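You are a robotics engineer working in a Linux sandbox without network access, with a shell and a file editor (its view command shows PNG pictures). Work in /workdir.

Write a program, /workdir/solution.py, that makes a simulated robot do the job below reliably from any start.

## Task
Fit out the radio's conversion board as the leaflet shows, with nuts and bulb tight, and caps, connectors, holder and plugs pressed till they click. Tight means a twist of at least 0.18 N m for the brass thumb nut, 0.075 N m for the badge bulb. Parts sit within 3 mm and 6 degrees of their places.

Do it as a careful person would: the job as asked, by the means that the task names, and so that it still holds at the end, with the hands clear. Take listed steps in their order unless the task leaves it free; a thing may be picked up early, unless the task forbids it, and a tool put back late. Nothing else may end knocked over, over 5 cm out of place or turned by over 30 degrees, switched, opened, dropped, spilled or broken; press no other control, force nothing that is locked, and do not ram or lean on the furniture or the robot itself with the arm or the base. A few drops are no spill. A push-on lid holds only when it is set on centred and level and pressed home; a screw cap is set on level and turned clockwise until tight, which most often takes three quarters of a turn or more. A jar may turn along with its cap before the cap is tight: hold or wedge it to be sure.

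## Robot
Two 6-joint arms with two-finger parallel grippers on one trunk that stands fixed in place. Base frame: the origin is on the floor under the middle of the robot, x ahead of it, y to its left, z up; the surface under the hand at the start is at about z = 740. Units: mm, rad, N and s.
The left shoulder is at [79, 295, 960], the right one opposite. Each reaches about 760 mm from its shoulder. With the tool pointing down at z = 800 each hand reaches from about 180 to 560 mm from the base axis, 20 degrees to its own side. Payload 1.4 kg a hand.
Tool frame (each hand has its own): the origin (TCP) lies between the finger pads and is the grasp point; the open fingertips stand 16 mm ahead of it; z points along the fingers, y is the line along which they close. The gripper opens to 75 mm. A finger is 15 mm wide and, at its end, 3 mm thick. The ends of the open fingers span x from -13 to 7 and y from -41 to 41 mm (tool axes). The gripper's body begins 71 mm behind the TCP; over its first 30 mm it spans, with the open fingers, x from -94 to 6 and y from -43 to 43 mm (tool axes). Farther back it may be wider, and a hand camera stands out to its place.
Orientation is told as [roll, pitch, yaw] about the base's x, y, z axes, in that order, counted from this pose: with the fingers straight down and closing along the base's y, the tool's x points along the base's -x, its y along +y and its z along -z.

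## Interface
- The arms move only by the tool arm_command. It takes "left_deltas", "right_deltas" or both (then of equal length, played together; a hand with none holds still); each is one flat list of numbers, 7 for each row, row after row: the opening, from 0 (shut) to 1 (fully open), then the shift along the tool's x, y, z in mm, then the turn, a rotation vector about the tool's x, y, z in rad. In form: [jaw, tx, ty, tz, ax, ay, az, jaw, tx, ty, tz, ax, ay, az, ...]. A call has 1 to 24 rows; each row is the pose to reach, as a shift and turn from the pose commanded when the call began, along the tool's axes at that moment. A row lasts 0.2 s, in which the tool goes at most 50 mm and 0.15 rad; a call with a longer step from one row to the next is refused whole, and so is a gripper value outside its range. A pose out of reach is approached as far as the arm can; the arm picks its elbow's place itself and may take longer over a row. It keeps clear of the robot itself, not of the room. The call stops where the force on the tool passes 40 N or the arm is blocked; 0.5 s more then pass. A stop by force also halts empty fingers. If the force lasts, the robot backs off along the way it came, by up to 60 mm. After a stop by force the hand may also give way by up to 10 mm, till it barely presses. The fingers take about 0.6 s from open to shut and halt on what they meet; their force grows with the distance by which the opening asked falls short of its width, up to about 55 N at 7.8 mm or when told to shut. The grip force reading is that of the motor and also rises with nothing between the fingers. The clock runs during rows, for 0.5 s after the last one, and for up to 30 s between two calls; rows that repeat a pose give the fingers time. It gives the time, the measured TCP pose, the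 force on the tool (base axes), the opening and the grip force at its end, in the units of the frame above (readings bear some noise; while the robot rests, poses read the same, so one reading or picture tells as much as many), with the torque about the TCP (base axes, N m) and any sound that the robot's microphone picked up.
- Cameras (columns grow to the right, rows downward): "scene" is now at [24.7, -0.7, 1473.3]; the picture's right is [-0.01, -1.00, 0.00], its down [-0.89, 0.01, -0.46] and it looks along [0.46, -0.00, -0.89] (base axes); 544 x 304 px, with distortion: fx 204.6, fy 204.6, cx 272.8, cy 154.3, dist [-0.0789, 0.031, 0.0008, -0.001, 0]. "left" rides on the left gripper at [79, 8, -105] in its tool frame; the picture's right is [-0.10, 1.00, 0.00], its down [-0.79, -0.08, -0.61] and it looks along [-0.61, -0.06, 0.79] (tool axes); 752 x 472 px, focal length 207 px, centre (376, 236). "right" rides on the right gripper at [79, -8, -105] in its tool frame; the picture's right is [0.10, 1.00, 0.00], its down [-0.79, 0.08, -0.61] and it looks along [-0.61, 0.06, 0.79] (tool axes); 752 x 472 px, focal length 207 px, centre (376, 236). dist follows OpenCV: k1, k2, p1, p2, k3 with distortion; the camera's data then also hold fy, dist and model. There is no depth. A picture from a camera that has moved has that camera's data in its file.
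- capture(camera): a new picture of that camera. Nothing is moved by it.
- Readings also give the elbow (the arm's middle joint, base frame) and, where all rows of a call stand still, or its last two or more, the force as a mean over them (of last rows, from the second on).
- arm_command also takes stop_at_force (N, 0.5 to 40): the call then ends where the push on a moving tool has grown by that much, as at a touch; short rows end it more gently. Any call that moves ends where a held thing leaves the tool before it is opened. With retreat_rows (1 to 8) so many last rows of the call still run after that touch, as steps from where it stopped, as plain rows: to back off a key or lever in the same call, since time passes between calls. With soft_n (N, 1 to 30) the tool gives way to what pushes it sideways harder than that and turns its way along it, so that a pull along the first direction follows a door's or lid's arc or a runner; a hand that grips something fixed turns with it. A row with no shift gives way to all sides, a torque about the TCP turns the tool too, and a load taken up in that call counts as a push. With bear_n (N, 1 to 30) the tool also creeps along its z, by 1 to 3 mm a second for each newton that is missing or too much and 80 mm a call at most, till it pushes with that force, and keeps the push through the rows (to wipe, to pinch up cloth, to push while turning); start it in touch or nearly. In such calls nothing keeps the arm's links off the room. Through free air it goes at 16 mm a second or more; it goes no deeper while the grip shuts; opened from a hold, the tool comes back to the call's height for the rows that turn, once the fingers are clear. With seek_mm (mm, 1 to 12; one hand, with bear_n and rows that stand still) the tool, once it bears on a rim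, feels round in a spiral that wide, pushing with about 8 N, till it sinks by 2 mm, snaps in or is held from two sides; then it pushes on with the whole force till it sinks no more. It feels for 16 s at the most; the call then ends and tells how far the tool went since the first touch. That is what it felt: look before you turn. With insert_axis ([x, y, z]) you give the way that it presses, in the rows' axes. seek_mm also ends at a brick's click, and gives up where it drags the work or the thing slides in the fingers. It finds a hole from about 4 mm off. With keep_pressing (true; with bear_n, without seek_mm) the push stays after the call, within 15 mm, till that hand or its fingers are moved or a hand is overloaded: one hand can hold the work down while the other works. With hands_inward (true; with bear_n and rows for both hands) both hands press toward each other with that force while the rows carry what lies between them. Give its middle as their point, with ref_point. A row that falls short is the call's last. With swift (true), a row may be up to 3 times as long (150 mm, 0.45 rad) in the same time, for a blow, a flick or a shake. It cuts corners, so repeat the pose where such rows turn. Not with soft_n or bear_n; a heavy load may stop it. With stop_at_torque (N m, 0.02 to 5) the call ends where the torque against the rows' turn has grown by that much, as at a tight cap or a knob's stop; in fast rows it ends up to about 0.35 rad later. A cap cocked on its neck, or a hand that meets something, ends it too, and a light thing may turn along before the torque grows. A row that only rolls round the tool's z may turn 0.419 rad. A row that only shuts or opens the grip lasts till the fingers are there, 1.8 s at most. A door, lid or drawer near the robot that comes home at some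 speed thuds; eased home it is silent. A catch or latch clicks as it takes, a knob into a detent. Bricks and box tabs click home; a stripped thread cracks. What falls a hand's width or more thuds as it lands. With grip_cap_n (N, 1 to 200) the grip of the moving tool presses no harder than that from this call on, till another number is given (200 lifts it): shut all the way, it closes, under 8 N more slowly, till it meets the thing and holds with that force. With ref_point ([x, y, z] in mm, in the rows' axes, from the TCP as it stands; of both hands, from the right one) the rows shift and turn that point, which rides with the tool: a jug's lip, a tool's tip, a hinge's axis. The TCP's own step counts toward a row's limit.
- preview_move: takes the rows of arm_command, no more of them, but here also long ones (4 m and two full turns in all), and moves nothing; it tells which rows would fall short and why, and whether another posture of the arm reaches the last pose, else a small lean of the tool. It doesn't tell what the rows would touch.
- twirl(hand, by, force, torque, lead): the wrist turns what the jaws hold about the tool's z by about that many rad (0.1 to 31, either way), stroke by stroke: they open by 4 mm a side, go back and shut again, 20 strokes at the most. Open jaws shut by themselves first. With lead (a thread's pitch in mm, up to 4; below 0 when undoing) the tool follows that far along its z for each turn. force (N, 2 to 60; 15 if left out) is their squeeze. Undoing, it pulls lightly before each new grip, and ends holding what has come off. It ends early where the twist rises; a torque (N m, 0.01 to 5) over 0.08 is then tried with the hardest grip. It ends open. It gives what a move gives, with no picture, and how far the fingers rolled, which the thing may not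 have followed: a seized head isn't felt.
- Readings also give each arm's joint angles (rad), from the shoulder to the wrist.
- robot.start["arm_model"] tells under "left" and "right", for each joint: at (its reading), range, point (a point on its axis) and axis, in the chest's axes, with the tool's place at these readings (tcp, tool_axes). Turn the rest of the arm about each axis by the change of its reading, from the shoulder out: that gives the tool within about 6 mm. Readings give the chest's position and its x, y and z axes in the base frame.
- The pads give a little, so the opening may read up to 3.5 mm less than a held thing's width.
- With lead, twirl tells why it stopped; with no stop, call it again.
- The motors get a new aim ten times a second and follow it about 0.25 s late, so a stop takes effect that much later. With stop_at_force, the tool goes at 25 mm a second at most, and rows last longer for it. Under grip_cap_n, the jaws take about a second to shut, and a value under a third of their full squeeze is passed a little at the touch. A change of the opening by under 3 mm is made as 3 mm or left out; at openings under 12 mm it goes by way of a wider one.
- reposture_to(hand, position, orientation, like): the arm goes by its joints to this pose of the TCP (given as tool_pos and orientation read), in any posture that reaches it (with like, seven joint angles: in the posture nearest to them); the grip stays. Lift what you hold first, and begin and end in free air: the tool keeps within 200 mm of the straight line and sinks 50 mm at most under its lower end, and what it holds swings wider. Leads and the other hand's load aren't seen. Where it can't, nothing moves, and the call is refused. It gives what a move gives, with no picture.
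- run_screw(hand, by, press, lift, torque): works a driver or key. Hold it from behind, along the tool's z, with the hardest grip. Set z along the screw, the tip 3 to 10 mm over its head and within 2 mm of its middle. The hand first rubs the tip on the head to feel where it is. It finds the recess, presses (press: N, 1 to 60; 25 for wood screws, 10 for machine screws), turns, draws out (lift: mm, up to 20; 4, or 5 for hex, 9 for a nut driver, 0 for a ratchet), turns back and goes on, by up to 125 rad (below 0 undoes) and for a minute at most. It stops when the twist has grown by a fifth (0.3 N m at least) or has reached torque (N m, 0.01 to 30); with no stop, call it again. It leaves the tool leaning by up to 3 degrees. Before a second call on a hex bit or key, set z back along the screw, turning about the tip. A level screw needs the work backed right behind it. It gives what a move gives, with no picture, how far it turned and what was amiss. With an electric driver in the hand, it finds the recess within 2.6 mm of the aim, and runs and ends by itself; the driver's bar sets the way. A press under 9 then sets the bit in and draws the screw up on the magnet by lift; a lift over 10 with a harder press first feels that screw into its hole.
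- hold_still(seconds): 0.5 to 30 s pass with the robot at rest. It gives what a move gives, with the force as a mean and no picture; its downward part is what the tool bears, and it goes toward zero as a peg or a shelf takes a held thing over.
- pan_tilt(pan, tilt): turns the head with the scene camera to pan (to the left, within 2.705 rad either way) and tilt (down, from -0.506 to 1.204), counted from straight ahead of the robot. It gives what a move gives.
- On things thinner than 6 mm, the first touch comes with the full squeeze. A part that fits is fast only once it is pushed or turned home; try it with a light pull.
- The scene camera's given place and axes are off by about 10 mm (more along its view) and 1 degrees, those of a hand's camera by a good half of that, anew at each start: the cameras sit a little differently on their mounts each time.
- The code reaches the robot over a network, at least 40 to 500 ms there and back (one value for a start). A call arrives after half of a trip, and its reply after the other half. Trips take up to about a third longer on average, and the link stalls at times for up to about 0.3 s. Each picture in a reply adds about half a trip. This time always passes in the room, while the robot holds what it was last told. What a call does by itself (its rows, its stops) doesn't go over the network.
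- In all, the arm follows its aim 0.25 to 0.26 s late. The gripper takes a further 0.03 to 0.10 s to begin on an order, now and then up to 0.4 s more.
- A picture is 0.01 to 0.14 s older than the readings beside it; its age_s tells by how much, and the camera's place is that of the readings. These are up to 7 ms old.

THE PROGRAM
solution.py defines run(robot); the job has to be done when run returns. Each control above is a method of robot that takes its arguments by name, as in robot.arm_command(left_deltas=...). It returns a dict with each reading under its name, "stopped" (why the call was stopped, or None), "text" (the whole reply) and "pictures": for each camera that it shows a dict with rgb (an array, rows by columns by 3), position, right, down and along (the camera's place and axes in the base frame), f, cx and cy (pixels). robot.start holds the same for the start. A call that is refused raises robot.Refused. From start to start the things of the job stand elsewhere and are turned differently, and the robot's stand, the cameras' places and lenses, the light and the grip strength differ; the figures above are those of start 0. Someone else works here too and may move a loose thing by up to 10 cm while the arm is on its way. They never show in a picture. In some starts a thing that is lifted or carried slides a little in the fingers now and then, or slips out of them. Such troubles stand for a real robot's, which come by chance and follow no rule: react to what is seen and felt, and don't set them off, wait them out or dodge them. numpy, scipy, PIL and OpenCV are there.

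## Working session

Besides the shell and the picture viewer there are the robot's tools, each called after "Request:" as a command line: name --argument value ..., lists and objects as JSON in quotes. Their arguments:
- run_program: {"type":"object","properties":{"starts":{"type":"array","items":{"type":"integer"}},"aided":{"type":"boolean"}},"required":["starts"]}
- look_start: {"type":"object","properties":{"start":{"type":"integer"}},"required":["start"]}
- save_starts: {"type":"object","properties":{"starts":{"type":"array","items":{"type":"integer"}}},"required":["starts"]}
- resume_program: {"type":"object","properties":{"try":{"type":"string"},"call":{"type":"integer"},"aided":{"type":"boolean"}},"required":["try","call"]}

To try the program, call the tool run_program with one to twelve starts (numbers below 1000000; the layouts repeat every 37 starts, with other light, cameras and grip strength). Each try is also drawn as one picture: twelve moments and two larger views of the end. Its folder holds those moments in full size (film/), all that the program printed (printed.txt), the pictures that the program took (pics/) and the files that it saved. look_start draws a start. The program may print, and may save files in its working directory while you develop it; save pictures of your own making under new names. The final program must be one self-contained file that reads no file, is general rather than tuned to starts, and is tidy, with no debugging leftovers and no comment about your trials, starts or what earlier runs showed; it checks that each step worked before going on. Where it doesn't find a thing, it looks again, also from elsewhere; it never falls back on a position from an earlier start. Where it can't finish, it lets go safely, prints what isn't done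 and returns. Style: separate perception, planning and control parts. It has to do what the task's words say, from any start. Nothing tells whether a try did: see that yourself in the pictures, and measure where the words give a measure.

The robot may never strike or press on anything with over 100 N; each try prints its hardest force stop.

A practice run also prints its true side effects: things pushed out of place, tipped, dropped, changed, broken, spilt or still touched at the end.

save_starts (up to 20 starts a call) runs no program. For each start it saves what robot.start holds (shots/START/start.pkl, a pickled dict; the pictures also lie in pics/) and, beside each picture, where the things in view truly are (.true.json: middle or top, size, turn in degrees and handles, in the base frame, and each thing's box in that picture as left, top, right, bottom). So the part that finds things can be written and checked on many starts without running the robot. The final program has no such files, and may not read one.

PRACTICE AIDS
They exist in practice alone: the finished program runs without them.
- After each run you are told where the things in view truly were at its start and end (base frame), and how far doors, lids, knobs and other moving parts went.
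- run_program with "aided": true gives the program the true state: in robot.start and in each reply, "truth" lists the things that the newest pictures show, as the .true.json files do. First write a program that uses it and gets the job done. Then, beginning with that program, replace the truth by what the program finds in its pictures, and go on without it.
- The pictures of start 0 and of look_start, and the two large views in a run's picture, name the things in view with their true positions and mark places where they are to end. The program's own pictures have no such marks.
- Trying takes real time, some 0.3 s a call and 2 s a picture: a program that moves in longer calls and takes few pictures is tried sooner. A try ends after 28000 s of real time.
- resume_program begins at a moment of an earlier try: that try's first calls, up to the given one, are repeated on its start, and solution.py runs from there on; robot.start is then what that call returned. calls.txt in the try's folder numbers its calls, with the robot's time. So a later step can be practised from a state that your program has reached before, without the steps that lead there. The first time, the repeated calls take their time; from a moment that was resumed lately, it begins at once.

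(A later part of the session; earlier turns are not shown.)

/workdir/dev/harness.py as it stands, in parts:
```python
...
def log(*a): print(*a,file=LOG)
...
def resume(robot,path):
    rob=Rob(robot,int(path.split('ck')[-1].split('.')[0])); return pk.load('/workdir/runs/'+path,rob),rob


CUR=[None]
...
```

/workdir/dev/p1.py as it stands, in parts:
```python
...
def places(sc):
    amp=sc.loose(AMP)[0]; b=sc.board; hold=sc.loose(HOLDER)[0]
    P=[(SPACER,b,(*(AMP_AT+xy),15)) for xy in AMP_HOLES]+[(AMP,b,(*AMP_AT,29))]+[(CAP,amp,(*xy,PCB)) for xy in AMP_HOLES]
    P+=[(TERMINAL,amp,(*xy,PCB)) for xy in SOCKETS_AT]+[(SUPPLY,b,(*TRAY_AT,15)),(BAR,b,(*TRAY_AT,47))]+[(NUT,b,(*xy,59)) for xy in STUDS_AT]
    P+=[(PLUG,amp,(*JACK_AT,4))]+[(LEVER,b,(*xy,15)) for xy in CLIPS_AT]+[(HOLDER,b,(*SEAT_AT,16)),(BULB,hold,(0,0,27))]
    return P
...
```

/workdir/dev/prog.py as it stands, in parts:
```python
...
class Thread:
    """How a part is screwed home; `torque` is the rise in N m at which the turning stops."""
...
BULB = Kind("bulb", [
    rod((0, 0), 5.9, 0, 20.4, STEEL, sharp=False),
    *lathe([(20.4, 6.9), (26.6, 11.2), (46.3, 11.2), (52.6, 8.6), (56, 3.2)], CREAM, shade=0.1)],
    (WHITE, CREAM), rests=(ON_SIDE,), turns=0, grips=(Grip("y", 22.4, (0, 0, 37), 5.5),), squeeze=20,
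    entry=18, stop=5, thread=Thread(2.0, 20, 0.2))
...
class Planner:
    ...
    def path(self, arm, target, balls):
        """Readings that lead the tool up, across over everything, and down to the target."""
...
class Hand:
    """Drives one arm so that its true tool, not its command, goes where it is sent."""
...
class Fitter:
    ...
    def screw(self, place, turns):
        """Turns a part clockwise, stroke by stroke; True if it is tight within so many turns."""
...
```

```bash
cd /workdir && cat src/e_scene.py src/f_planning.py
```

```text
class Scene:
    """Everything that is known about the bench, kept up to date from the hand cameras."""
    CELL = 5.0
    CELLS = np.stack(np.meshgrid(np.arange(130, 850, CELL), np.arange(-720, 720, CELL), indexing="ij"), -1)
    AT_REST = np.array([20, 20, 0.2, 0.6 * DEG, 0.6 * DEG, 20 * DEG])

    def __init__(self, start):
        self.belief = Belief()
        self.arms = {name: Arm(self.belief, name, start) for name in ("left", "right")}
        self.board, self.leaflet = Thing(self.belief, BOARD), Thing(self.belief, LEAFLET)
        self.parts, self.board_missed = [], False
        self.mat = np.zeros(self.CELLS.shape[:2], bool)

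    @property
    def things(self):
        return [t for t in (self.board, self.leaflet, *self.parts) if t.known]

    @property
    def cord_end(self):
        """Where the cord leaves the power supply once that is in its tray."""
        return apply(self.board.pose, (TRAY_AT[0] - 65, TRAY_AT[1], BOARD_TOP + 17))

    def loose(self, kind):
        return [t for t in self.parts if t.kind is kind and t.loose]

    def missing(self):
        return [k for k in LOOSE_KINDS if sum(t.kind is k for t in self.things) < k.count]

    def spare(self, kind):
        """A thing of that kind that stands for nothing yet."""
        thing = next((t for t in self.parts if t.kind is kind and not t.known), None)
        if thing is None:
            thing = Thing(self.belief, kind)
            self.parts.append(thing)
        return thing

    def overview(self, picture):
        """Places board and leaflet roughly from the head camera; tells whether both were seen."""
        view = View(picture, camera_pose(picture))
        (board_score, board), (leaflet_score, leaflet) = find_board(view), find_leaflet(view)
        if board_score > 0.5 and leaflet_score > 0.35:
            self.board.put(self._as_before(board), [15, 15, 0.05, 1e-4, 1e-4, 2.5 * DEG])
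            self.leaflet.put(leaflet, [7, 12, 0.05, 1e-4, 1e-4, 2 * DEG], self.board)
            self.leaflet.hand_to(None)
        return board_score > 0.5 and leaflet_score > 0.35

    def _as_before(self, M):
        """Of the two ways round of the board's outline, the one in which the board was known."""
        turned = self.board.known and M[:3, 0] @ self.board.pose[:3, 0] < 0
        return M @ pose(rot("z", np.pi * turned))

    def view_from(self, arm, picture):
        arm.q = solve_joints(arm.side, camera_pose(picture) @ inv(arm.told_mount))[0]
        view = View(picture, arm.pose @ arm.mount)
        view.arm = arm
        return view

    def bodies_around(self, view, but=()):
        """The grippers and all things in the picture, bar some."""
        bodies = [b for arm in self.arms.values() if arm not in but
                  for b in gripper_bodies(arm.pose, arm.gap)]
        return bodies + [t.body for t in self.things if t not in but and self.in_view(view, t)]

    @staticmethod
    def in_view(view, thing):
        middle = thing.middle
        return view.shows(view.project(middle), -thing.kind.radius / view.pixel_size(middle))

    def footprint(self, thing, margin):
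        """The cells of the mat under a thing and within a margin round it."""
        local = apply(inv(thing.pose), np.dstack([self.CELLS, np.full(self.mat.shape, thing.middle[2])]))
        return np.maximum(thing.kind.low - local, local - thing.kind.high).max(-1) < margin

    def floor_under(self, point):
        x, y, _ = apply(inv(self.board.pose), point)
        return TABLE + BOARD_TOP * (abs(x) < BOARD.high[0] and abs(y) < BOARD.high[1])

    # ---- following what is known

    def measure(self, view, thing, slack=np.zeros(6), axes=np.eye(3), start=None, reach=16):
        """Fits a thing that may have moved by `slack` to the picture. Gives the fit and a
        function that adopts it, or None where too little of the thing shows."""
        if not self.in_view(view, thing):
            return None, None
        middle, noise, both = thing.middle, picture_noise(view, thing), np.kron(np.eye(2), axes)
        A = adjoint(pose(p=-middle)) @ (thing.jacobian() - view.arm.jacobian(camera=True))
        spread = self.belief.spread(A) + noise + both @ np.diag(np.square(slack)) @ both.T
        family = [thing] + [t for t in self.things if t.rides_on(thing)]
        others = self.bodies_around(view, family + [view.arm] * (thing.kind is OPEN_FINGERS))
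        reach = min(search_reach(view, middle, thing.kind.radius, spread), reach)
        move = np.zeros(6) if start is None else untwist(start @ inv(thing.pose), middle)
        fit = fit_model(view, [t.body for t in family], others, middle, spread, reach, move, 0.8)

        def adopt():
            thing.loosen(slack, axes)
            self.belief.update(A, fit.H, fit.g, noise)
            view.camera = view.arm.pose @ view.arm.mount
            return True

        return (fit, adopt) if fit and fit.count >= min(0.5 * thing.kind.radius + 6, 100) else (None, None)

    def track(self, view, thing, slack=0.0, share=0.5, surprise=50, **search):
        """True if the thing is about where it was believed, False if not, None if unseen."""
        turn = min(slack / thing.kind.radius, 15 * DEG)
        fit, adopt = self.measure(view, thing, [slack, slack, 0, 0, 0, turn], **search)
        return fit and bool(fit.share > share and fit.surprise < surprise) and adopt()

    def track_board(self, view):
        """Follows the board, and searches the whole picture where it is not found."""
        found = self.track(view, self.board, 0.15, 0.45, 20)
        if found is not None:
            found = bool(found or self.track(view, self.board, 2.5, 0.48)
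                         or self.track(view, self.board, 40, 0.6, start=self._as_before(find_board(view)[1])))
            self.board_missed = not found
        return found

    def track_around(self, view, but):
        """Gets the camera's bearings from the board and the other things near by."""
        self.track_board(view)
        for thing in self.parts:
            if thing.loose and thing is not but and view.pixel_size(thing.middle) < 0.06 * thing.kind.radius + 0.4:
                self.track(view, thing, 0.3, 0.6, 16)

    def track_held(self, view, thing):
        """Follows a part in the fingers, between which it may have slid down and turned."""
        kept, keep = self.measure(view, thing)
        if kept and kept.share > 0.7 and kept.surprise < 8:
            return keep()
        closing = view.arm.pose[:3, 1]
        level = unit(np.cross(closing, UP))
        slid, follow = self.measure(view, thing, [1.2, 0.05, 4.5, 0.1 * DEG, 5 * DEG, 0.1 * DEG],
                                    np.c_[level, closing, np.cross(level, closing)])
        if slid and slid.share > 0.55 and slid.surprise < 12 and (
                not kept or slid.count > 0.7 * kept.count and slid.share > kept.share + 0.2 * (kept.surprise < 8)):
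            return follow()
        return kept and kept.share > 0.45 and kept.surprise < 16 and keep()

    def track_fingers(self, view):
        """The wide open fingers tell how the camera sits on its gripper."""
        fingers = self.spare(OPEN_FINGERS)
        fingers.put(view.arm.pose, np.full(6, 1e-4), view.arm)
        found = self.track(view, fingers, share=0.55)
        fingers.known = False
        return found

    # ---- finding what is not

    def survey(self, view, grain=1.9):
        """Follows, forgets and finds the loose things that show in pixels finer than `grain`."""
        self.track_board(view)
        self.track(view, self.leaflet, share=0.4)
        doubted = []
        for thing in sorted(self.parts, key=lambda t: -t.kind.radius):
            if thing.loose and view.pixel_size(thing.middle) < grain:
                tracked, pixel = self.track(view, thing, 0.5), view.pixel_size(thing.middle)
                colours = self._colours_at(view, thing)
                if colours is not None and (not tracked or pixel < 0.8 * thing.grain):
                    doubted.append((thing, tracked or colours > 0.4 and pixel > 0.9 * thing.grain))
        for thing, _ in doubted:
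            thing.known = False
        strange = unlike_mat(view.log)
        found = self._search(view, strange, grain)
        for thing, plausible in doubted:
            twin = next((f for f in found if overlap(f[:2], (thing.kind, thing.pose))), None)
            if twin is None:
                thing.known = bool(plausible)
            elif twin[0] is thing.kind and (view.pixel_size(thing.middle) < 1.1 * thing.grain or not plausible):
                self._settle(view, thing, twin[1])
                found = [f for f in found if f is not twin]
            elif plausible and view.pixel_size(thing.middle) > thing.grain:
                thing.known = True
                found = [f for f in found if f is not twin]
        for kind, M in found:
            self._settle(view, self.spare(kind), M)
        self._chart_mat(view, strange)

    def _settle(self, view, thing, M):
        thing.put(M, self.AT_REST)
        thing.grain = view.pixel_size(thing.middle)
        thing.known = bool(self.track(view, thing, reach=5))

    def _colours_at(self, view, thing):
        """The share of the thing's place that shows its colours; None unless in plain sight."""
        own = silhouette(view, [thing.body], 0)
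        sight = norm(thing.middle - view.eye)
        nearer = [b for b in self.bodies_around(view, [thing, self.board, self.leaflet])
                  if norm(b[1][:3, 3] - view.eye) < sight + 20]
        seen = own & ~silhouette(view, nearer, 2)
        if seen.sum() < max(0.75 * own.sum(), 25) or not view.shows(view.project(thing.middle), 15):
            return None
        return np.mean(np.min([mismatch(view.log[seen], c) for c in thing.kind.palette], axis=0) < 0.8)

    def _search(self, view, strange, grain):
        """Kinds and poses that explain the patches of colour which no known thing covers."""
        found, wanted = [], self.missing()
        known = [(t.kind, t.pose) for t in self.parts if t.loose]
        bodies = self.bodies_around(view)
        slab = silhouette(view, [(BOARD.solids[:1], self.board.pose)], 2)
        fittings = [(BOARD.solids[1:], M) if solids is BOARD.solids else (solids, M) for solids, M in bodies]
        hidden = silhouette(view, fittings, 2)
        strange = np.where(slab, np.minimum(strange, mismatch(view.log, MDF)), strange)
        for palette in dict.fromkeys(kind.palette for kind in LOOSE_KINDS):
            unlike = np.min([mismatch(view.log, colour) for colour in palette], axis=0)
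            for tolerance in (0.9, 0.25):
                for blob in blobs((unlike < tolerance) & (unlike < strange) & ~hidden):
                    spot = view.on_level(blob.mean(0), TABLE + 10)
                    floor = self.floor_under(view.on_level(blob.mean(0), TABLE + BOARD_TOP + 6))
                    kinds = [k for k in LOOSE_KINDS if k.palette == palette and (floor == TABLE or k in wanted)]
                    plain = view.pixel_size(spot) < grain and self._on_bench(spot) and view.shows(blob, 2).all()
                    match = plain and recognise(view, kinds, blob, hidden, floor, bodies)
                    if match and not any(overlap(match, other) for other in found + known):
                        found.append(match)
                        bodies.append((match[0].solids, match[1]))
                        hidden = hidden | silhouette(view, bodies[-1:], 2)
        return found

    def _on_bench(self, spot):
        x, y = spot[:2] - self.board.pose[:2, 3]
        return -290 < x < 250 and -545 < y < 480

    def _chart_mat(self, view, strange):
        points = np.dstack([self.CELLS, np.full(self.mat.shape, TABLE)])
        uv = view.project(points)
        seen = view.shows(uv) & (norm(points - view.eye, axis=-1) < 2 * (view.eye[2] - TABLE))
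        u, v = uv[seen].astype(int).T
        bare = cv2.dilate(strange, np.ones((3, 3), "u1"))[v, u] < 0.95
        self.mat[seen] = np.where(silhouette(view, self.bodies_around(view), 4)[v, u], self.mat[seen], bare)


def recognise(view, kinds, blob, hidden, floor, others):
    """Tries the ways in which the kinds could make this blob; gives the best kind and pose."""
    tried, matches = [], []

    def attempt(kind, M, share):
        if any(k is kind and angle_between(kind, M, N) < 35 * DEG for k, N in tried):
            return
        tried.append((kind, M))
        middle, slack = apply(M, kind.middle), 2.5 + 0.06 * kind.radius
        spread = np.diag(np.square([slack, slack, 1, 1 * DEG, 1 * DEG, 12 * DEG]))
        fit = fit_model(view, [(kind.solids, M)], others, middle, spread,
                        min(search_reach(view, middle, kind.radius, spread), 12))
        if fit and fit.count >= 14 and fit.share > share:
            matches.append((kind, twist(fit.move, middle) @ M))

    def best():
        points = np.vstack([apply(M, kind.corners) for kind, M in matches])
        return min(matches, key=lambda m: shading_error(view, (m[0].solids, m[1]), others, points))

    guesses = [(score, kind, M) for kind in kinds for score, M in guess_poses(view, kind, blob, hidden, floor)]
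    guesses.sort(key=lambda guess: -guess[0])
    for score, kind, M in guesses:
        if score > max(0.45, guesses[0][0] - 0.17) and len(tried) < 8:
            attempt(kind, M, 0.48)
    if not matches:
        return None
    kind, M = best()
    tried, matches = [(kind, M)], [(kind, M)]
    for turn in (np.pi, np.pi / 2, -np.pi / 2)[:3 if kind.radius < 16 else 1]:
        attempt(kind, twist(np.r_[0, 0, 0, turn * UP], apply(M, kind.middle)) @ M, 0.36)
    M = best()[1]
    rest = settled(kind, M, floor)
    seen, middle = apply(M, kind.middle), apply(rest, kind.middle)
    return kind, shifted(rest, view.on_level(view.project(seen), middle[2]) - middle)


def overlap(a, b):
    """Whether two things, each a kind and a pose, lie in the same place."""
    def inside(kind, M, other, N):
        point = apply(inv(N) @ M, kind.middle)
        return ((point > other.low - 3) & (point < other.high + 3)).all()
    return inside(*a, *b) or inside(*b, *a)


def angle_between(kind, M, N):
    """The least turn that makes a thing at M look as it would at N."""
    R = M[:3, :3].T @ N[:3, :3]
    if not kind.turns:
        return np.arccos(np.clip(R[2, 2], -1, 1))
    same = rot("z", np.arange(kind.turns) * 2 * np.pi / kind.turns)
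    return Rotation.from_matrix(R @ same).magnitude().min()


def settled(kind, M, floor=TABLE):
    """The resting pose next to M."""
    up = M[2, :3]
    if not kind.turns and abs(up[2]) < 0.7:
        R = rot("z", np.arctan2(M[1, 2], M[0, 2])) @ ON_SIDE
    else:
        k = abs(up).argmax()
        R = Rotation.align_vectors(UP, M[:3, k] * np.sign(up[k]))[0].as_matrix() @ M[:3, :3]
    return kind.resting(R, apply(M, kind.middle)[:2], floor)


# ======================================================================================
# Planning
# ======================================================================================
< truncated lines 297-441 >
...arange(len(radii))
                for k in (1, 0, 2):
                    beyond = abs(points[k, close] - (corners[:, k].min() + corners[:, k].max()) / 2)
                    close = close[beyond - radii[close] < np.ptp(corners[:, k]) / 2 + self.FAR]
                local = apply(inv(thing.pose), points[:, close].T)
                np.minimum.at(room, which[close], distance_to(thing.kind)(local) - radii[close])
        return room

    def costs(self, tools, gap, lift=0.0, but=(), margin=1.5, floor=TABLE + 1.0, spare=0.03):
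        """How awkward each tool pose is for either arm; infinite where it cannot be taken."""
        balls = gripper_balls(gap)
        room = np.array([np.minimum(arm.reach(tools)[1], arm.reach(shifted(tools, lift * UP))[1])
                         for arm in self.arms])
        usable = (room.max(0) > spare) & (lowest(tools, balls) > floor)
        free = np.zeros(len(tools))
        free[usable] = self.clearance(tools[usable], balls, but)
        cost = 0.4 * np.exp(-np.maximum(room, -0.1) / 0.1) + 0.6 * np.exp(-np.maximum(free - margin, 0) / 2.5)
        return np.where((room > spare) & usable & (free > margin), cost, np.inf)

    def can_take(self, arm, tool, width, thing):
        """Whether the arm reaches a pose with the thing, and its fingers have room there."""
        return arm.reach(tool)[1] > -0.05 and self.clearance(tool[None], gripper_balls(width), [thing])[0] > -3

    # ---- getting a part from where it lies to its place

    def _holds(self, thing, poses, extra, play, lift, tilt_cost):
        """For each arm and grasp the least cost over some poses of the part, and which has it."""
        grasps = grasps_of(thing.kind)
        tools = poses[:, None] @ grasps.tool
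        cost = np.full((2,) + tools.shape[:2], np.inf)
        level = (abs(tools[..., 2, 1]) < 0.3) & (abs(tilt_of(tools)) < TILTS[-1])
        for width in set(grasps.width):
            some = level & (grasps.width == width)
            cost[:, some] = np.maximum(*[self.costs(tools[some], width + p, lift, [thing]) for p in (0, play)])
        cost += tilt_cost * ((tilt_of(tools) - BEST_TILT) / (45 * DEG)) ** 2 + np.reshape(extra, (-1, 1))
        return cost.min(1), cost.argmin(1)

    def _free_spots(self, thing, axes):
        """Spots on the bare mat, and by spot, axes and yaw the cost of laying the thing there."""
        scene, kind = self.scene, thing.kind
        bare = scene.mat | scene.footprint(thing, 10)
        for other in scene.things:
            if other is not thing:
                bare &= ~scene.footprint(other, 3)
        bare &= abs(scene.CELLS[..., 1] - scene.board.pose[1, 3]) < 440
        if kind is PLUG:
            bare &= norm(scene.CELLS - scene.cord_end[:2], axis=-1) < 210
        room = ndimage.distance_transform_edt(np.pad(bare, 1))[1:-1, 1:-1] * scene.CELL
        near = np.min([norm(scene.CELLS - shoulder(arm.side)[:2], axis=-1) for arm in self.arms], axis=0) < 660
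        spots, left = [], room * near
        while left.max() > min((kind.high - kind.low)[:2]) / 2 + 14:
            spots.append(scene.CELLS[np.unravel_index(left.argmax(), left.shape)])
            left[norm(scene.CELLS - spots[-1], axis=-1) < 45] = 0
        spots = np.reshape(spots, (-1, 2))
        outlines = apply(kind.resting(rot("z", YAWS) @ axes[:, None], (0, 0)), kind.hull)[..., :2]
        cells = (spots[:, None, None, None] + outlines - scene.CELLS[0, 0]) / scene.CELL
        gaps = ndimage.map_coordinates(room, np.moveaxis(cells, -1, 0), order=1).min(-1)
        return spots, np.where(gaps > 9, np.exp(-gaps / 8), np.inf)

    @staticmethod
    def _layings(kind):
        """Axes in which a part may be let go on the mat, with the rest that it then takes."""
        rests = [R for R in kind.rests if R is kind.rests[0] or R is UPRIGHT]
        layings = [(R, k, 0.0) for k, R in enumerate(rests)]
        for lean in np.arange(5 * DEG, kind.self_righting + 0.01, 5 * DEG) * (len(rests) - 1):
            layings += [(rot(grip.axis, way * lean), 1, 0.5 * (lean / kind.self_righting) ** 2)
                        for grip in kind.grips for way in (1, -1) if lean]
        return len(rests), *map(np.array, zip(*layings))

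    def _stopovers(self, thing, axes):
        """Spots, and the cost of holding the part there by arm, spot, laying, yaw and grasp."""
        kind, grasps = thing.kind, grasps_of(thing.kind)
        spots, crowding = self._free_spots(thing, axes)
        tools = kind.resting(axes, (0, 0))[:, None] @ grasps.tool
        gap = grasps.width.max() + PICK_PLAY
        usable = ((abs(tools[..., 2, 1]) < 0.01) & (abs(tilt_of(tools)) < 61 * DEG)
                  & (lowest(tools, gripper_balls(gap)) > TABLE + 1))
        height = np.median(tools[usable][:, 2, 3])
        grid = pose(tool_axes(YAWS[:, None], TILTS), np.c_[spots, np.full(len(spots), height)][:, None, None])
        table = self.costs(grid.reshape(-1, 4, 4), gap, 30, [thing], min(3 + kind.radius / 4, 10), TABLE - 6, 0.08)
        table = table.reshape((2,) + grid.shape[:3]).astype("f4") + 0.1 * TILTS.astype("f4") ** 2
        yaw = np.round(np.arctan2(-tools[..., 0, 1], tools[..., 1, 1]) / YAWS[1]).astype(int)
        tilt = abs(tilt_of(tools)[..., None] - TILTS).argmin(-1)
        cost = table[:, :, (yaw[:, None] + np.arange(len(YAWS))[:, None]) % len(YAWS), tilt[:, None]]
        return spots, cost + (np.where(usable, 0, np.inf)[:, None] + crowding[..., None]).astype("f4")

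    def next_leg(self, thing, goal):
        """The first leg of the cheapest way to the goal, over regrasps on the mat if need be."""
        kind, grasps = thing.kind, grasps_of(thing.kind)
        starts, goals, leans = spins(kind, squared(thing)), spins(kind, goal), leans_of(kind)
        goals, leans = np.repeat(goals, len(leans), 0), np.tile(leans, (len(goals), 1, 1))
        pick, start = self._holds(thing, starts, 0, PICK_PLAY, 30, 0.1)
        put, end = self._holds(thing, goals @ leans, 3 * abs(leans[:, 2, 1]), RELEASE_PLAY,
                               kind.entry + 12, kind.tilt_cost)
        if np.isinf(put.min()):
            raise Trouble(f"the place of the {kind.name} is out of reach")
        own = 1 + grasps.cost + self.blur(pick.shape)
        onward = put
        if np.isfinite(pick.min()) and (pick + own + put).min() > put.min() + 2.2:
            rests, axes, settles, risk = self._layings(kind)
            spots, stop = self._stopovers(thing, axes)
            for _ in range(3):
                value = (stop[:, :, :rests] + (own + onward).astype("f4")[:, None, None, None]).min((0, 4))
                if not kind.turns:
                    upright = axes[:rests, 2, 2] > 0.9
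                    value[:, upright] = value[:, upright].min(-1, keepdims=True)
                via = stop + (value[:, settles] + risk[:, None]).astype("f4")[..., None]
                onward = np.minimum(put, via.min((1, 2, 3), initial=np.inf))
        total = pick + own + onward
        a, g = np.unravel_index(total.argmin(), total.shape)
        if np.isinf(total[a, g]):
            return self.haul(thing)
        leg = Leg(self.arms[a], grasps.tool[g], grasps.width[g], starts[start[a, g]], goals[end[a, g]])
        if put[a, g] <= onward[a, g]:
            leg.lean = leans[end[a, g]]
        else:
            spot, laying, yaw = np.unravel_index(via[a, ..., g].argmin(), via.shape[1:4])
            leg.end = kind.resting(rot("z", YAWS[yaw]) @ axes[laying], spots[spot])
        return leg

    def _pinch(self, thing, start):
        """An arm, tool pose and opening with which a part can be pinched at any angle at all."""
        kind, tilts = thing.kind, np.r_[-40:40:10, 40:58:2] * DEG
        R = tool_axes(np.arange(0, 360, 5)[:, None] * DEG, tilts).reshape(-1, 3, 3)
        ideal = np.array([pose(R, apply(start, grip.point) - grip.depth * R[:, :, 2]) for grip in kind.grips])
        shallow, short = -(13 - kind.grips[0].depth) * R[:, :, 2], -min(kind.radius / 4, 12) * R[:, :, 2] * (1, 1, 0)
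        tools = np.array([shifted(ideal, by) for by in (0, shallow, shallow + short)])
        tools = shifted(tools, np.clip(TABLE + 1.2 - lowest(tools, gripper_balls(0)), 0, 4)[..., None] * UP)
        some = np.max([arm.reach(tools)[1] for arm in self.arms], axis=0) > -0.03
        tools, aside = tools[some], norm(tools - ideal, axis=(-1, -2))[some]
        gaps = np.linspace(min(grip.width for grip in kind.grips) + PICK_PLAY, FULL_GAP, 5)
        cost = np.full((len(gaps), 2, len(tools)), np.inf)
        for row, gap in zip(cost, gaps):
            room = room_round(kind, inv(start) @ tools, gripper_balls(gap))
            row[:, room > 1] = (self.costs(tools[room > 1], gap, 25, [thing], -2, spare=-0.03)
                                + 2 * np.exp(-room[room > 1] / 3) + gap / 100)
        cost += 0.3 * tilt_of(tools) ** 2 + 0.03 * aside + self.blur(cost.shape)
        if np.isinf(cost.min(initial=np.inf)):
            raise Trouble(f"the {kind.name} is out of reach")
        g, a, k = np.unravel_index(cost.argmin(), cost.shape)
        return a, tools[k], gaps[g]

    def haul(self, thing):
        """A leg that only brings a part to where the arm is at ease."""
        kind, start = thing.kind, squared(thing)
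        a, tool, gap = self._pinch(thing, start)
        spots, crowding = self._free_spots(thing, start[None, :3, :3])
        ends = kind.resting(rot("z", YAWS) @ start[:3, :3], spots[:, None]).reshape(-1, 4, 4)
        grasp, arm = inv(start) @ tool, self.arms[a]
        cost = self.costs(ends @ grasp, gap, 30, [thing], 3)[a] + 2 * crowding.ravel()
        cost += np.maximum(norm(ends[:, :2, 3] - shoulder(arm.side)[:2], axis=1) - 430, 0) / 150
        cost += norm(ends[:, :3, 3] - start[:3, 3], axis=1) / 1000 + self.blur(cost.shape)
        if np.isinf(cost.min(initial=np.inf)):
            raise Trouble(f"there is no room for the {kind.name}")
        return Leg(arm, grasp, gap - PICK_PLAY, start, ends[cost.argmin()], askew=True)

    # ---- working on a part that is in its place

    def stroke(self, thing, seat):
        """An arm, the tool's poses in the seat's frame for one clockwise stroke, and the width."""
        grasps = grasps_of(thing.kind)
        tilts = tilt_of(grasps.tool)
        some = np.flatnonzero((abs(tilts) < 61 * DEG) & (grasps.tool[:, 1, 1] > 0.9))
        tools = pose(rot("z", -np.arange(0, 2 * np.pi - 0.01, STROKE_STEP)))[:, None] @ grasps.tool[some]
        width = grasps.width[0]
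        cost = np.maximum(*[self.costs(seat @ tools.reshape(-1, 4, 4), width + play, 12, [thing])
                            for play in (0, STROKE_PLAY)]).reshape((2,) + tools.shape[:2])
        own = grasps.cost[some] + 0.5 * tilts[some] ** 2 + self.blur((2, 1, len(some)))
        best = np.inf, None
        for steps in (18, 15, 12, 9, 7, 5, 3, 2):
            total = sum(np.roll(cost, -k, 1) for k in range(steps + 1)) / (steps + 1) + own + 8 / steps
            a, first, g = np.unravel_index(total.argmin(), total.shape)
            if total[a, first, g] < best[0]:
                best = total[a, first, g], (self.arms[a], np.roll(tools[:, g], -first, 0)[:steps + 1], width)
        if best[1] is None:
            raise Trouble(f"no way to turn the {thing.kind.name}")
        return best[1]

    def poke(self, thing, seat):
        """An arm, the tool's pose in the seat's frame with its shut fingers on top of the part,
        and the point of the tool that touches."""
        R = tool_axes(YAWS[:, None], TILTS).reshape(-1, 3, 3)
        tips = np.array([(FINGER_FRONT, 0, FINGER[0, 0]), (FINGER[0, 1], 0, FINGER[0, 0])])
        points = np.exp(-(R[:, 2] @ tips.T)) @ tips / np.exp(-(R[:, 2] @ tips.T)).sum(1, keepdims=True)
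        tools = pose(R, thing.kind.high[2] * UP - (R @ points[..., None])[..., 0])
        cost = self.costs(seat @ tools, 0, 30, [thing]) + tilt_of(R) ** 2 + self.blur((2, len(R)))
        a, k = np.unravel_index(cost.argmin(), cost.shape)
        if np.isinf(cost[a, k]):
            raise Trouble(f"no way to press on the {thing.kind.name}")
        return self.arms[a], tools[k], points[k]

    # ---- looking and travelling

    def viewpoint(self, point, distance, arm=None, sight=-UP):
        """An arm and a tool pose from which its camera sees the point along about `sight`."""
        rays = unit(np.array([(x, 0, 1) for x in (-0.3, -0.1, 0.12)]))
        R = tool_axes(YAWS[:, None], np.arange(-20, 51, 10) * DEG).reshape(-1, 1, 3, 3)
        reaches = np.array([1, 1.15, 1.35, 1.7, 2.2])[:, None, None]
        looks = (R @ rays[..., None])[..., 0] + 0 * reaches[..., None]
        tools = pose(R, point - looks * distance * reaches[..., None] - R @ CAMERA_AT).reshape(-1, 4, 4)
        cost = self.costs(tools, FULL_GAP, margin=12, floor=TABLE + 25)
        cost += (1.5 * np.log(reaches) + 1.5 * (1 - looks @ sight) + 0.15 * (rays[:, 0] + 0.3)).ravel()
        cost += self.blur(cost.shape)
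        for row, other in zip(cost, self.arms):
            row += 0.06 * norm(other.reach(tools)[0] - other.q, axis=1) + (np.inf if arm not in (None, other) else 0)
        sights = apply(tools, CAMERA_AT) - point
        bodies = [t.body for t in self.scene.things if norm(t.middle - point) > 5]
        cost += 2.0 * (cast(point + 6 * UP, unit(sights), bodies)[0] < norm(sights, axis=1))
        a, k = np.unravel_index(cost.argmin(), cost.shape)
        if np.isinf(cost[a, k]):
            raise Trouble("there is no viewpoint")
        return self.arms[a], tools[k]

    @staticmethod
    def raised(arm, M, balls, level):
        """M lifted till all balls are over the level, and drawn into reach if need be."""
        return arm.within_reach(shifted(M, max(level - lowest(M, balls), 0) * UP))

    def path(self, arm, target, balls):
        """Readings that lead the tool up, across over everything, and down to the target."""
        here = arm.pose
        for level in TABLE + np.array([45, 75, 110, 150, 200, 260]):
            tops = [self.raised(arm, M, balls, level) for M in (here, target)]
            if arm.reach(np.array(tops))[1].min() < 0:
                continue
            q0, q1 = (arm.joints_for(top) for top in tops)
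            across = np.linspace(q0, q1, int(abs(q1 - q0).max() / 0.03) + 2)[1:]
            tools = np.array([arm.pose_at(q) for q in across])
            ends = self.clearance(np.array([here, target]), balls).min()
            if (lowest(tools, balls).min() > TABLE + 40
                    and self.clearance(tools, balls).min() > (14 if level < TABLE + 150 else min(ends, 8) - 1)):
                up, down = line(here, tops[0]), line(tops[1], target)
                return [*map(arm.joints_for, up), *across, *map(arm.joints_for, down)]
        raise Trouble("no free path")


def squared(thing):
    """The pose of a thing with its small errors of lean taken out."""
    M = settled(thing.kind, thing.pose)
    return shifted(M, thing.middle - apply(M, thing.kind.middle))
```

```bash
cd /workdir && cat dev/harness.py; cat build.sh
```

```text
"""dev wrapper: logging, checkpoints"""
import sys,os,time,pickle,inspect
sys.path.insert(0,'/workdir/dev')
import prog,pk
from prog import *
np.set_printoptions(precision=2,suppress=True,linewidth=200)
LOG=open('log.txt','w',buffering=1)
def log(*a): print(*a,file=LOG)
class Rob:
    IS_ROBOT=1
    def __init__(s,robot,n=0): s.r=robot; s.n=n; s.start=robot.start; s.Refused=robot.Refused; s.last=robot.start; s.recs=[]
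    def __getattr__(s,name):
        def f(**kw):
            who=[fr.function for fr in inspect.stack(0)[1:11] if fr.function not in('_send','w','run','f','follow','trace','attempt','_listen','act')]
            try: r=getattr(s.r,name)(**kw)
            except s.Refused as e: s.n+=1; log(s.n,name,'REFUSED',e); raise
            s.n+=1; s.last=r; h='left' if 'left_deltas' in kw or kw.get('hand')=='left' else 'right'
            if name in('arm_command','twirl'):
                extra=[l for l in r['text'].split('\n') if not l.startswith(('left_','right_','chest','head','clock','left joints','right joints'))]
                log(s.n,f"{r['clock']:.0f}s",h[0],'<'.join(who[:3]),len(kw.get(h+'_deltas',[]))//7,np.array(r[h+'_tool_pos']),'F',np.array(r.get(h+'_mean force',r[h+'_force'])),'M',np.array(r[h+'_moment']),'gap',r[h+'_finger_gap'],r[h+'_grip_force'],*extra)
            else: log(s.n,name,kw,'<'.join(who[1:4]))
            if 'truth' in r: s.truth=r['truth']
            return r
        return f
def wrap(cls,name,after):
    g=getattr(cls,name)
    def w(*a,**k):
        r=g(*a,**k); after(r,*a,**k); return r
    setattr(cls,name,w)
D=np.array([1,1,1,1/DEG,1/DEG,1/DEG])
_ms=Scene.measure
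def measure(sc,v,t,*a,**k):
    f,ad=_ms(sc,v,t,*a,**k); fs=[fr.function for fr in inspect.stack(0)[1:4]]
    if not f or 'survey' in fs[:2] or '_settle' in fs or fs[1]=='track_around': return f,ad
    log('      fit',t.kind.name,f.count,f'{f.share:.2f} {f.surprise:.0f}',(f.move*D).round(1))
    def adopt():
        if fs[0]=='track_held' and a: log('      SLID'); STAT.append('~')
        return ad()
    return f,adopt
Scene.measure=measure
def _look(v,h):
    v.n=h.robot.n; h.robot.view=v
    os.makedirs('st',exist_ok=True)
    pickle.dump(dict(cam=v.camera,arm=h.arm.name,tool=h.arm.pose,gap=h.arm.gap,things=[(t.kind.name,t.pose,isinstance(t.parent,Arm)) for t in h.scene.things],f=v.f,c=v.centre),open(f'st/{v.n}.pkl','wb'))
    cv2.imwrite(f'st/{v.n}.jpg',(np.exp(v.log)-20).clip(0,255).astype('u1')[...,::-1],[cv2.IMWRITE_JPEG_QUALITY,97,cv2.IMWRITE_JPEG_SAMPLING_FACTOR,cv2.IMWRITE_JPEG_SAMPLING_FACTOR_444])
wrap(Hand,'look',_look)
def desc(T): return f'yaw {np.arctan2(-T[0,1],T[1,1])/DEG:.0f} tilt {tilt_of(T)/DEG:.0f}'
wrap(Job,'plan',lambda l,j,f,t,*a,**k: (log('  LEG',t.kind.name,t.middle.round(),l.arm.name,desc(l.start@l.grasp),'->',desc(l.end@l.grasp),'final lean %.2f'%l.lean[2,1] if l.lean is not None else l.end[:3,3].round(),'width',l.width,'askew'*l.askew),l.askew and STAT.append('H')))
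def ck(job,rob): pk.save(job,f'ck{rob.n}.pkl'); log('CHECKPOINT',rob.n)
def resume(robot,path):
    rob=Rob(robot,int(path.split('ck')[-1].split('.')[0])); return pk.load('/workdir/runs/'+path,rob),rob


CUR=[None]
def where(place,th): return untwist(inv(aligned(th.kind,place.pose,th.pose))@th.pose)*D
def _wh(r,h,*a,**k):
    p=CUR[0]
    if p is not None and h.held is not None and h.held.kind is p.kind and norm(h.held.pose[:3,3]-p.pose[:3,3])<45: log('      at',where(p,h.held).round(1))
wrap(Hand,'_send',_wh)
wrap(Fitter,'_sight',lambda r,f,h,p: log('      seen',where(p,h.held).round(1),'slid',(untwist(h.held.local@h.leg.grasp,h.held.local[:3,3])*D)[[0,2,4]].round(1),'sd',np.sqrt(np.linalg.eigvalsh(h.held.doubt(p.host,h.held.pose[:3,3])[:2,:2])).round(1)))
wrap(RimSearch,'missed',lambda r,s,at: (log('   MISSED',at,'next',s.aim),STAT.append('m')))
wrap(Job,'confirm',lambda r,j,p: log('   RESTS',where(p,p.part)))
wrap(Planner,'stroke',lambda r,*a: log('  STROKE',r[0].name,len(r[1]),desc(a[2]@r[1][0])))
wrap(Fitter,'screw',lambda r,f,p,n: (log('   SCREWED',r,round(p.turns,2)),STAT.append(f'{p.turns:.2f}')))
wrap(Fitter,'press_home',lambda r,f,p,*a: (log('   POKED',r),STAT.append(f'poke{r:d}')))
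wrap(Fitter,'lay',lambda *a: STAT.append('l'))
wrap(Fitter,'search',lambda *a: STAT.append('s'))
STAT=[]; SUM=open('sum.txt','w',buffering=1)
_att=Job.attempt
def attempt(job,action,*args):
    rob=job.fitter.robot; p=args[0] if args else None; CUR[0]=p; name=action.__name__+(f' {job.places.index(p)} {p.kind.name}' if p else ''); n0=rob.n; STAT.clear()
    log('STEP',name)
    def act(*a):
        try: return action(*a)
        except Trouble as t: log('   TROUBLE',t); STAT.append(f'[{rob.n}: {str(t)[:70]}]'); raise
    try: return _att(job,act,*args)
    finally:
        print(name,n0,*STAT,file=SUM); ck(job,rob)
Job.attempt=attempt
def start(): return int(os.getcwd().split('start')[-1])
def do(job,which,first=True):
    try:
        if first: job.attempt(job.fitter.find_board); job.attempt(job.fitter.explore); print('missing',[k.name for k in job.scene.missing()],file=SUM)
        if first=='g': job.attempt(job.gather)
        for action,p in job.steps():
            if job.places.index(p) in which and not (p.done and not p.kind.thread): job.attempt(action,p)
    except Trouble as t: print('stopped',t)
    for h in job.fitter.hands.values(): job.fitter.park(h)
    print('cpu',round(time.process_time()),file=SUM)
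#!/bin/bash
cd /workdir && cat src/?_*.py > dev/prog.py
```

```bash
cd /workdir && sed -n 1,148p src/f_planning.py; grep -n "BULB\|NUT\|Thread" src/b_models.py
```

```text
# ======================================================================================
# Planning
# ======================================================================================

class Trouble(Exception):
    """A step did not go as planned; it may be tried again."""


YAWS, TILTS = np.arange(24) * 15 * DEG, np.arange(-60, 71, 5) * DEG
PICK_PLAY, RELEASE_PLAY, STROKE_PLAY = 14.0, 7.0, 10.0  # how much wider than the part the fingers open
STROKE_STEP = 7.5 * DEG
BEST_TILT = -8 * DEG    # the camera sees little of a place when it is tilted down toward the bench


@dataclass
class Grasps:
    """All ways to hold a kind: the tool's pose in the part's frame, width and cost."""
    tool: np.ndarray
    width: np.ndarray
    cost: np.ndarray


@cache
def distance_to(kind):
    """A function that looks up how far points in a kind's frame are from it."""
    step, low = max(kind.radius / 60, 0.8), kind.low - 15
    last = np.ceil((kind.high + 15 - low) / step).astype(int)
    grid = low + step * np.moveaxis(np.indices(last + 1), 0, -1)
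    field = reduce(np.minimum, (s.distance(grid) for s in kind.solids if s.bulky))

    def distance(points):
        cells = np.moveaxis((points - low) / step, -1, 0)
        inside = np.array([c.clip(0, n) for c, n in zip(cells, last)])
        return ndimage.map_coordinates(field, inside, order=1) + step * norm(cells - inside, axis=0)

    return distance


def room_round(kind, tools, balls):
    """For each tool pose in a part's frame, how far its balls stay from the part."""
    return (distance_to(kind)(apply(tools, balls[:, :3])) - balls[:, 3]).min(-1)


@cache
def grasps_of(kind):
    found = []
    for grip in kind.grips:
        balls = gripper_balls(grip.width + RELEASE_PLAY)
        for depth in np.arange(grip.depth, 14.1, 2)[:3]:
            for yaw in (np.array([0, 180]) + 90 * (grip.axis == "x")) * DEG:
                R = tool_axes(yaw, np.arange(-180, 180, 5) * DEG)
                tools = pose(R, grip.point - depth * R[:, :, 2])
                cost = 0.04 * (depth - grip.depth) + 0.005 * abs(grip.point[0])
                found += [(tool, grip.width, cost) for tool in tools[room_round(kind, tools, balls) > 1]]
    return Grasps(*map(np.array, zip(*found)))


def spins(kind, M):
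    """The poses in which a thing is the same as at M."""
    turns = kind.turns or (len(YAWS) if abs(M[2, 2]) > 0.7 else 1)
    return M @ pose(rot("z", np.arange(turns) * 2 * np.pi / turns))


def leans_of(kind):
    """Poses, from its place, in which a part may be let go there: level or leaning on an edge."""
    angles = np.arange(-kind.lean, kind.lean + 0.01, 5 * DEG)
    edges = np.outer(-np.sign(angles.round(3)), (0, kind.high[1] - 3, 0))
    R = rot("x", angles)
    return pose(R, edges * (1 - 0.25 * abs(angles))[:, None] - (R @ edges[..., None])[..., 0])


def aligned(kind, M, like):
    """Of the poses in which a thing is the same as at M, the one next to `like`."""
    R = M[:3, :3].T @ like[:3, :3]
    spin = np.arctan2(R[1, 0] - R[0, 1], R[0, 0] + R[1, 1])
    if kind.turns:
        spin = np.round(spin * kind.turns / (2 * np.pi)) * 2 * np.pi / kind.turns
    return M @ pose(rot("z", spin))


def tilt_of(R):
    return np.arctan2(-R[..., 2, 0], -R[..., 2, 2])


def lowest(tools, balls):
    return (tools[..., 2, :3] @ balls[:, :3].T - balls[:, 3]).min(-1) + tools[..., 2, 3]


def line(A, B, step=12.0):
    """Poses on the straight way from A to B, without A."""
    move = untwist(B @ inv(A), A[:3, 3])
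    n = int(max(norm(move[:3]), 200 * norm(move[3:])) / step) + 1
    return np.array([twist(move * (i + 1) / n, A[:3, 3]) @ A for i in range(n)])


@dataclass
class Leg:
    """One pick and place; `start` and `end` are poses of the part, `grasp` the tool's in it."""
    arm: Arm
    grasp: np.ndarray
    width: float
    start: np.ndarray
    end: np.ndarray
    lean: np.ndarray = None     # if the end is the part's place: its pose there when it is let go
    askew: bool = False         # the fingers don't close along a grip, so `width` is a bound


class RimSearch:
    """Where an opening lies from where it was seen, given the spots at which it was missed."""
    SPOTS = np.mgrid[-6:6.1:0.5, -6:6.1:0.5].reshape(2, -1).T

    def __init__(self, capture, doubt):
        self.capture, self.aim = capture, np.zeros(2)
        self.odds = (1 + (self.SPOTS @ inv(1.5 * doubt + 0.8 * np.eye(2)) * self.SPOTS).sum(1) / 6) ** -4

    def _catches(self, at):
        return np.exp(-(norm(self.SPOTS - at, axis=-1) / self.capture) ** 3)

    def missed(self, at):
        self.odds *= 1 - 0.85 * self._catches(at)
        self.aim = self.SPOTS[(self._catches(self.SPOTS[:, None]) @ self.odds).argmax()]


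class Planner:
    """Finds grasps, regrasps, viewpoints and paths in a scene."""
    FAR = 20.0      # clearances are not told apart beyond this

    def __init__(self, scene):
        self.scene, self.arms = scene, list(scene.arms.values())
        self.dice, self.doubt = np.random.default_rng(0), 0.0

    def blur(self, shape):
        """Noise for costs, so that a way which has failed is not taken again and again."""
        return self.doubt * self.dice.random(shape)

    # ---- what the arms can do

    def clearance(self, tools, balls, but=()):
        """For each tool pose, how far the balls that it carries stay from all things."""
        x, y, z = centres = (tools[:, :3, :3] @ balls[:, :3].T + tools[:, :3, 3:]).swapaxes(0, 1).astype("f4")
        room = np.minimum((np.maximum(x - TRUNK_FRONT, z - TRUNK_TOP) - balls[:, 3]).min(1), self.FAR)
        top = np.where(x > self.scene.leaflet.pose[0, 3] - 80, LEAFLET.high[2], 105)
        which, ball = np.nonzero(z - balls[:, 3] < TABLE + top + self.FAR)
        points, radii = centres[:, which, ball], balls[ball, 3].astype("f4")
        for thing in self.scene.things:
            if thing not in but and not thing.held:
                corners = apply(thing.pose, thing.kind.corners)
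                close = np.arange(len(radii))
200:class Thread:
226:    thread: Thread = None
304:NUT = Kind("thumb nut", [
308:    entry=16, stop=5.5, thread=Thread(1.0, 50, 0.4))
325:BULB = Kind("bulb", [
329:    entry=18, stop=5, thread=Thread(2.0, 20, 0.2))
331:LOOSE_KINDS = (AMP, SUPPLY, STAND, BAR, LEVER, BULB, HOLDER, NUT, TERMINAL, PLUG, SPACER, CAP)
```

```bash
cd /workdir && ls runs/027_start74 runs/025_start74 | head -40; cat runs/027_start74/printed.txt | head; tail -3 runs/027_start74/calls.txt | cut -c1-200
cat > solution.py <<'E'
import sys; sys.path.insert(0,'/workdir/dev')
from harness import *
def run(robot):
    job,rob=resume(robot,'025_start74/ck174.pkl'); p=job.places[19]; CUR[0]=p
    def tell():
        rob.capture(camera='right')
        for t in rob.truth:
            if any(k in t['name'] for k in('bulb','holder','board')): log('   TRUTH',{k:v for k,v in t.items() if k not in('box','size')})
    o=Hand.open
    def op(h,g):
        o(h,g); tell()
    Hand.open=op
    for sq,tq,n in((12,0.3,3.3),(20,.3,.3),(30,.3,.3),(45,.3,.3)):
        BULB.thread=Thread(2,sq,tq); log('TRY',sq,tq)
        try: job.fitter.screw(p,n)
        except Trouble as t: log(t)
E
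```

```text
runs/025_start74:
calls.txt
ck101.pkl
ck129.pkl
ck174.pkl
ck30.pkl
ck344.pkl
ck4.pkl
ck74.pkl
film
film.png
log.txt
pics
printed.txt
solution.py
st
sum.txt

runs/027_start74:
calls.txt
film
film.png
log.txt
pics
printed.txt
solution.py
st
sum.txt
256 550.0 s arm_command
257 551.4 s arm_command
258 551.8 s capture
```

Request:
resume_program --try "025_start74" --call 174 --aided true

```text
start 74: the program ran to its end; ended at 540 s after 98 calls; force stops 0; side effects: none; picture: runs/028_start74/film.png
truly, at the start (base frame, mm): conversion board middle [476.0, 76.0, 778.0], turned -93.0 degrees; red amplifier module middle [549.0, -168.0, 751.0], turned 16.0 degrees; white spacer middle [516.0, -88.0, 747.0], turned 147.0 degrees; white spacer middle [591.0, -93.0, 747.0], turned -108.0 degrees; white spacer middle [610.0, 142.0, 747.0], turned 158.0 degrees; white spacer middle [439.0, -207.0, 747.0], turned -79.0 degrees; black power supply middle [542.0, 311.0, 756.0], turned 31.0 degrees; wooden clamp bar middle [300.0, 186.0, 746.0], turned -160.0 degrees; black post cap middle [442.0, -302.0, 746.0], turned -131.0 degrees; black post cap middle [299.0, -71.0, 746.0], turned 76.0 degrees; black post cap middle [486.0, -254.0, 746.0], turned -111.0 degrees; black post cap middle [341.0, -93.0, 746.0], turned -155.0 degrees; green terminal block middle [288.0, -139.0, 746.0], turned 174.0 degrees; green terminal block middle [610.0, -39.0, 746.0], turned -128.0 degrees; brass thumb nut middle [308.0, 108.0, 747.0], turned 12.0 degrees; brass thumb nut middle [414.0, 280.0, 747.0], turned -105.0 degrees
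truly, at the end (base frame, mm): conversion board middle [467.0, 71.0, 778.0], turned -97.0 degrees; red amplifier module middle [549.0, -168.0, 751.0], turned 16.0 degrees; white spacer middle [516.0, -88.0, 747.0], turned 147.0 degrees; white spacer middle [591.0, -93.0, 747.0], turned -108.0 degrees; white spacer middle [610.0, 142.0, 747.0], turned 158.0 degrees; white spacer middle [439.0, -207.0, 747.0], turned -79.0 degrees; black power supply middle [542.0, 311.0, 756.0], turned 31.0 degrees; wooden clamp bar middle [300.0, 186.0, 746.0], turned -160.0 degrees; black post cap middle [442.0, -302.0, 746.0], turned -131.0 degrees; black post cap middle [486.0, -254.0, 746.0], turned -111.0 degrees; green terminal block middle [288.0, -139.0, 746.0], turned 174.0 degrees; green terminal block middle [610.0, -39.0, 746.0], turned -128.0 degrees; brass thumb nut middle [308.0, 108.0, 747.0], turned 12.0 degrees; brass thumb nut middle [414.0, 280.0, 747.0], turned -105.0 degrees; green lever connector middle [403.0, -22.0, 762.0], turned -97.0 degrees; green lever connector middle [410.0, 33.0, 762.0], turned 84.0 degrees
```

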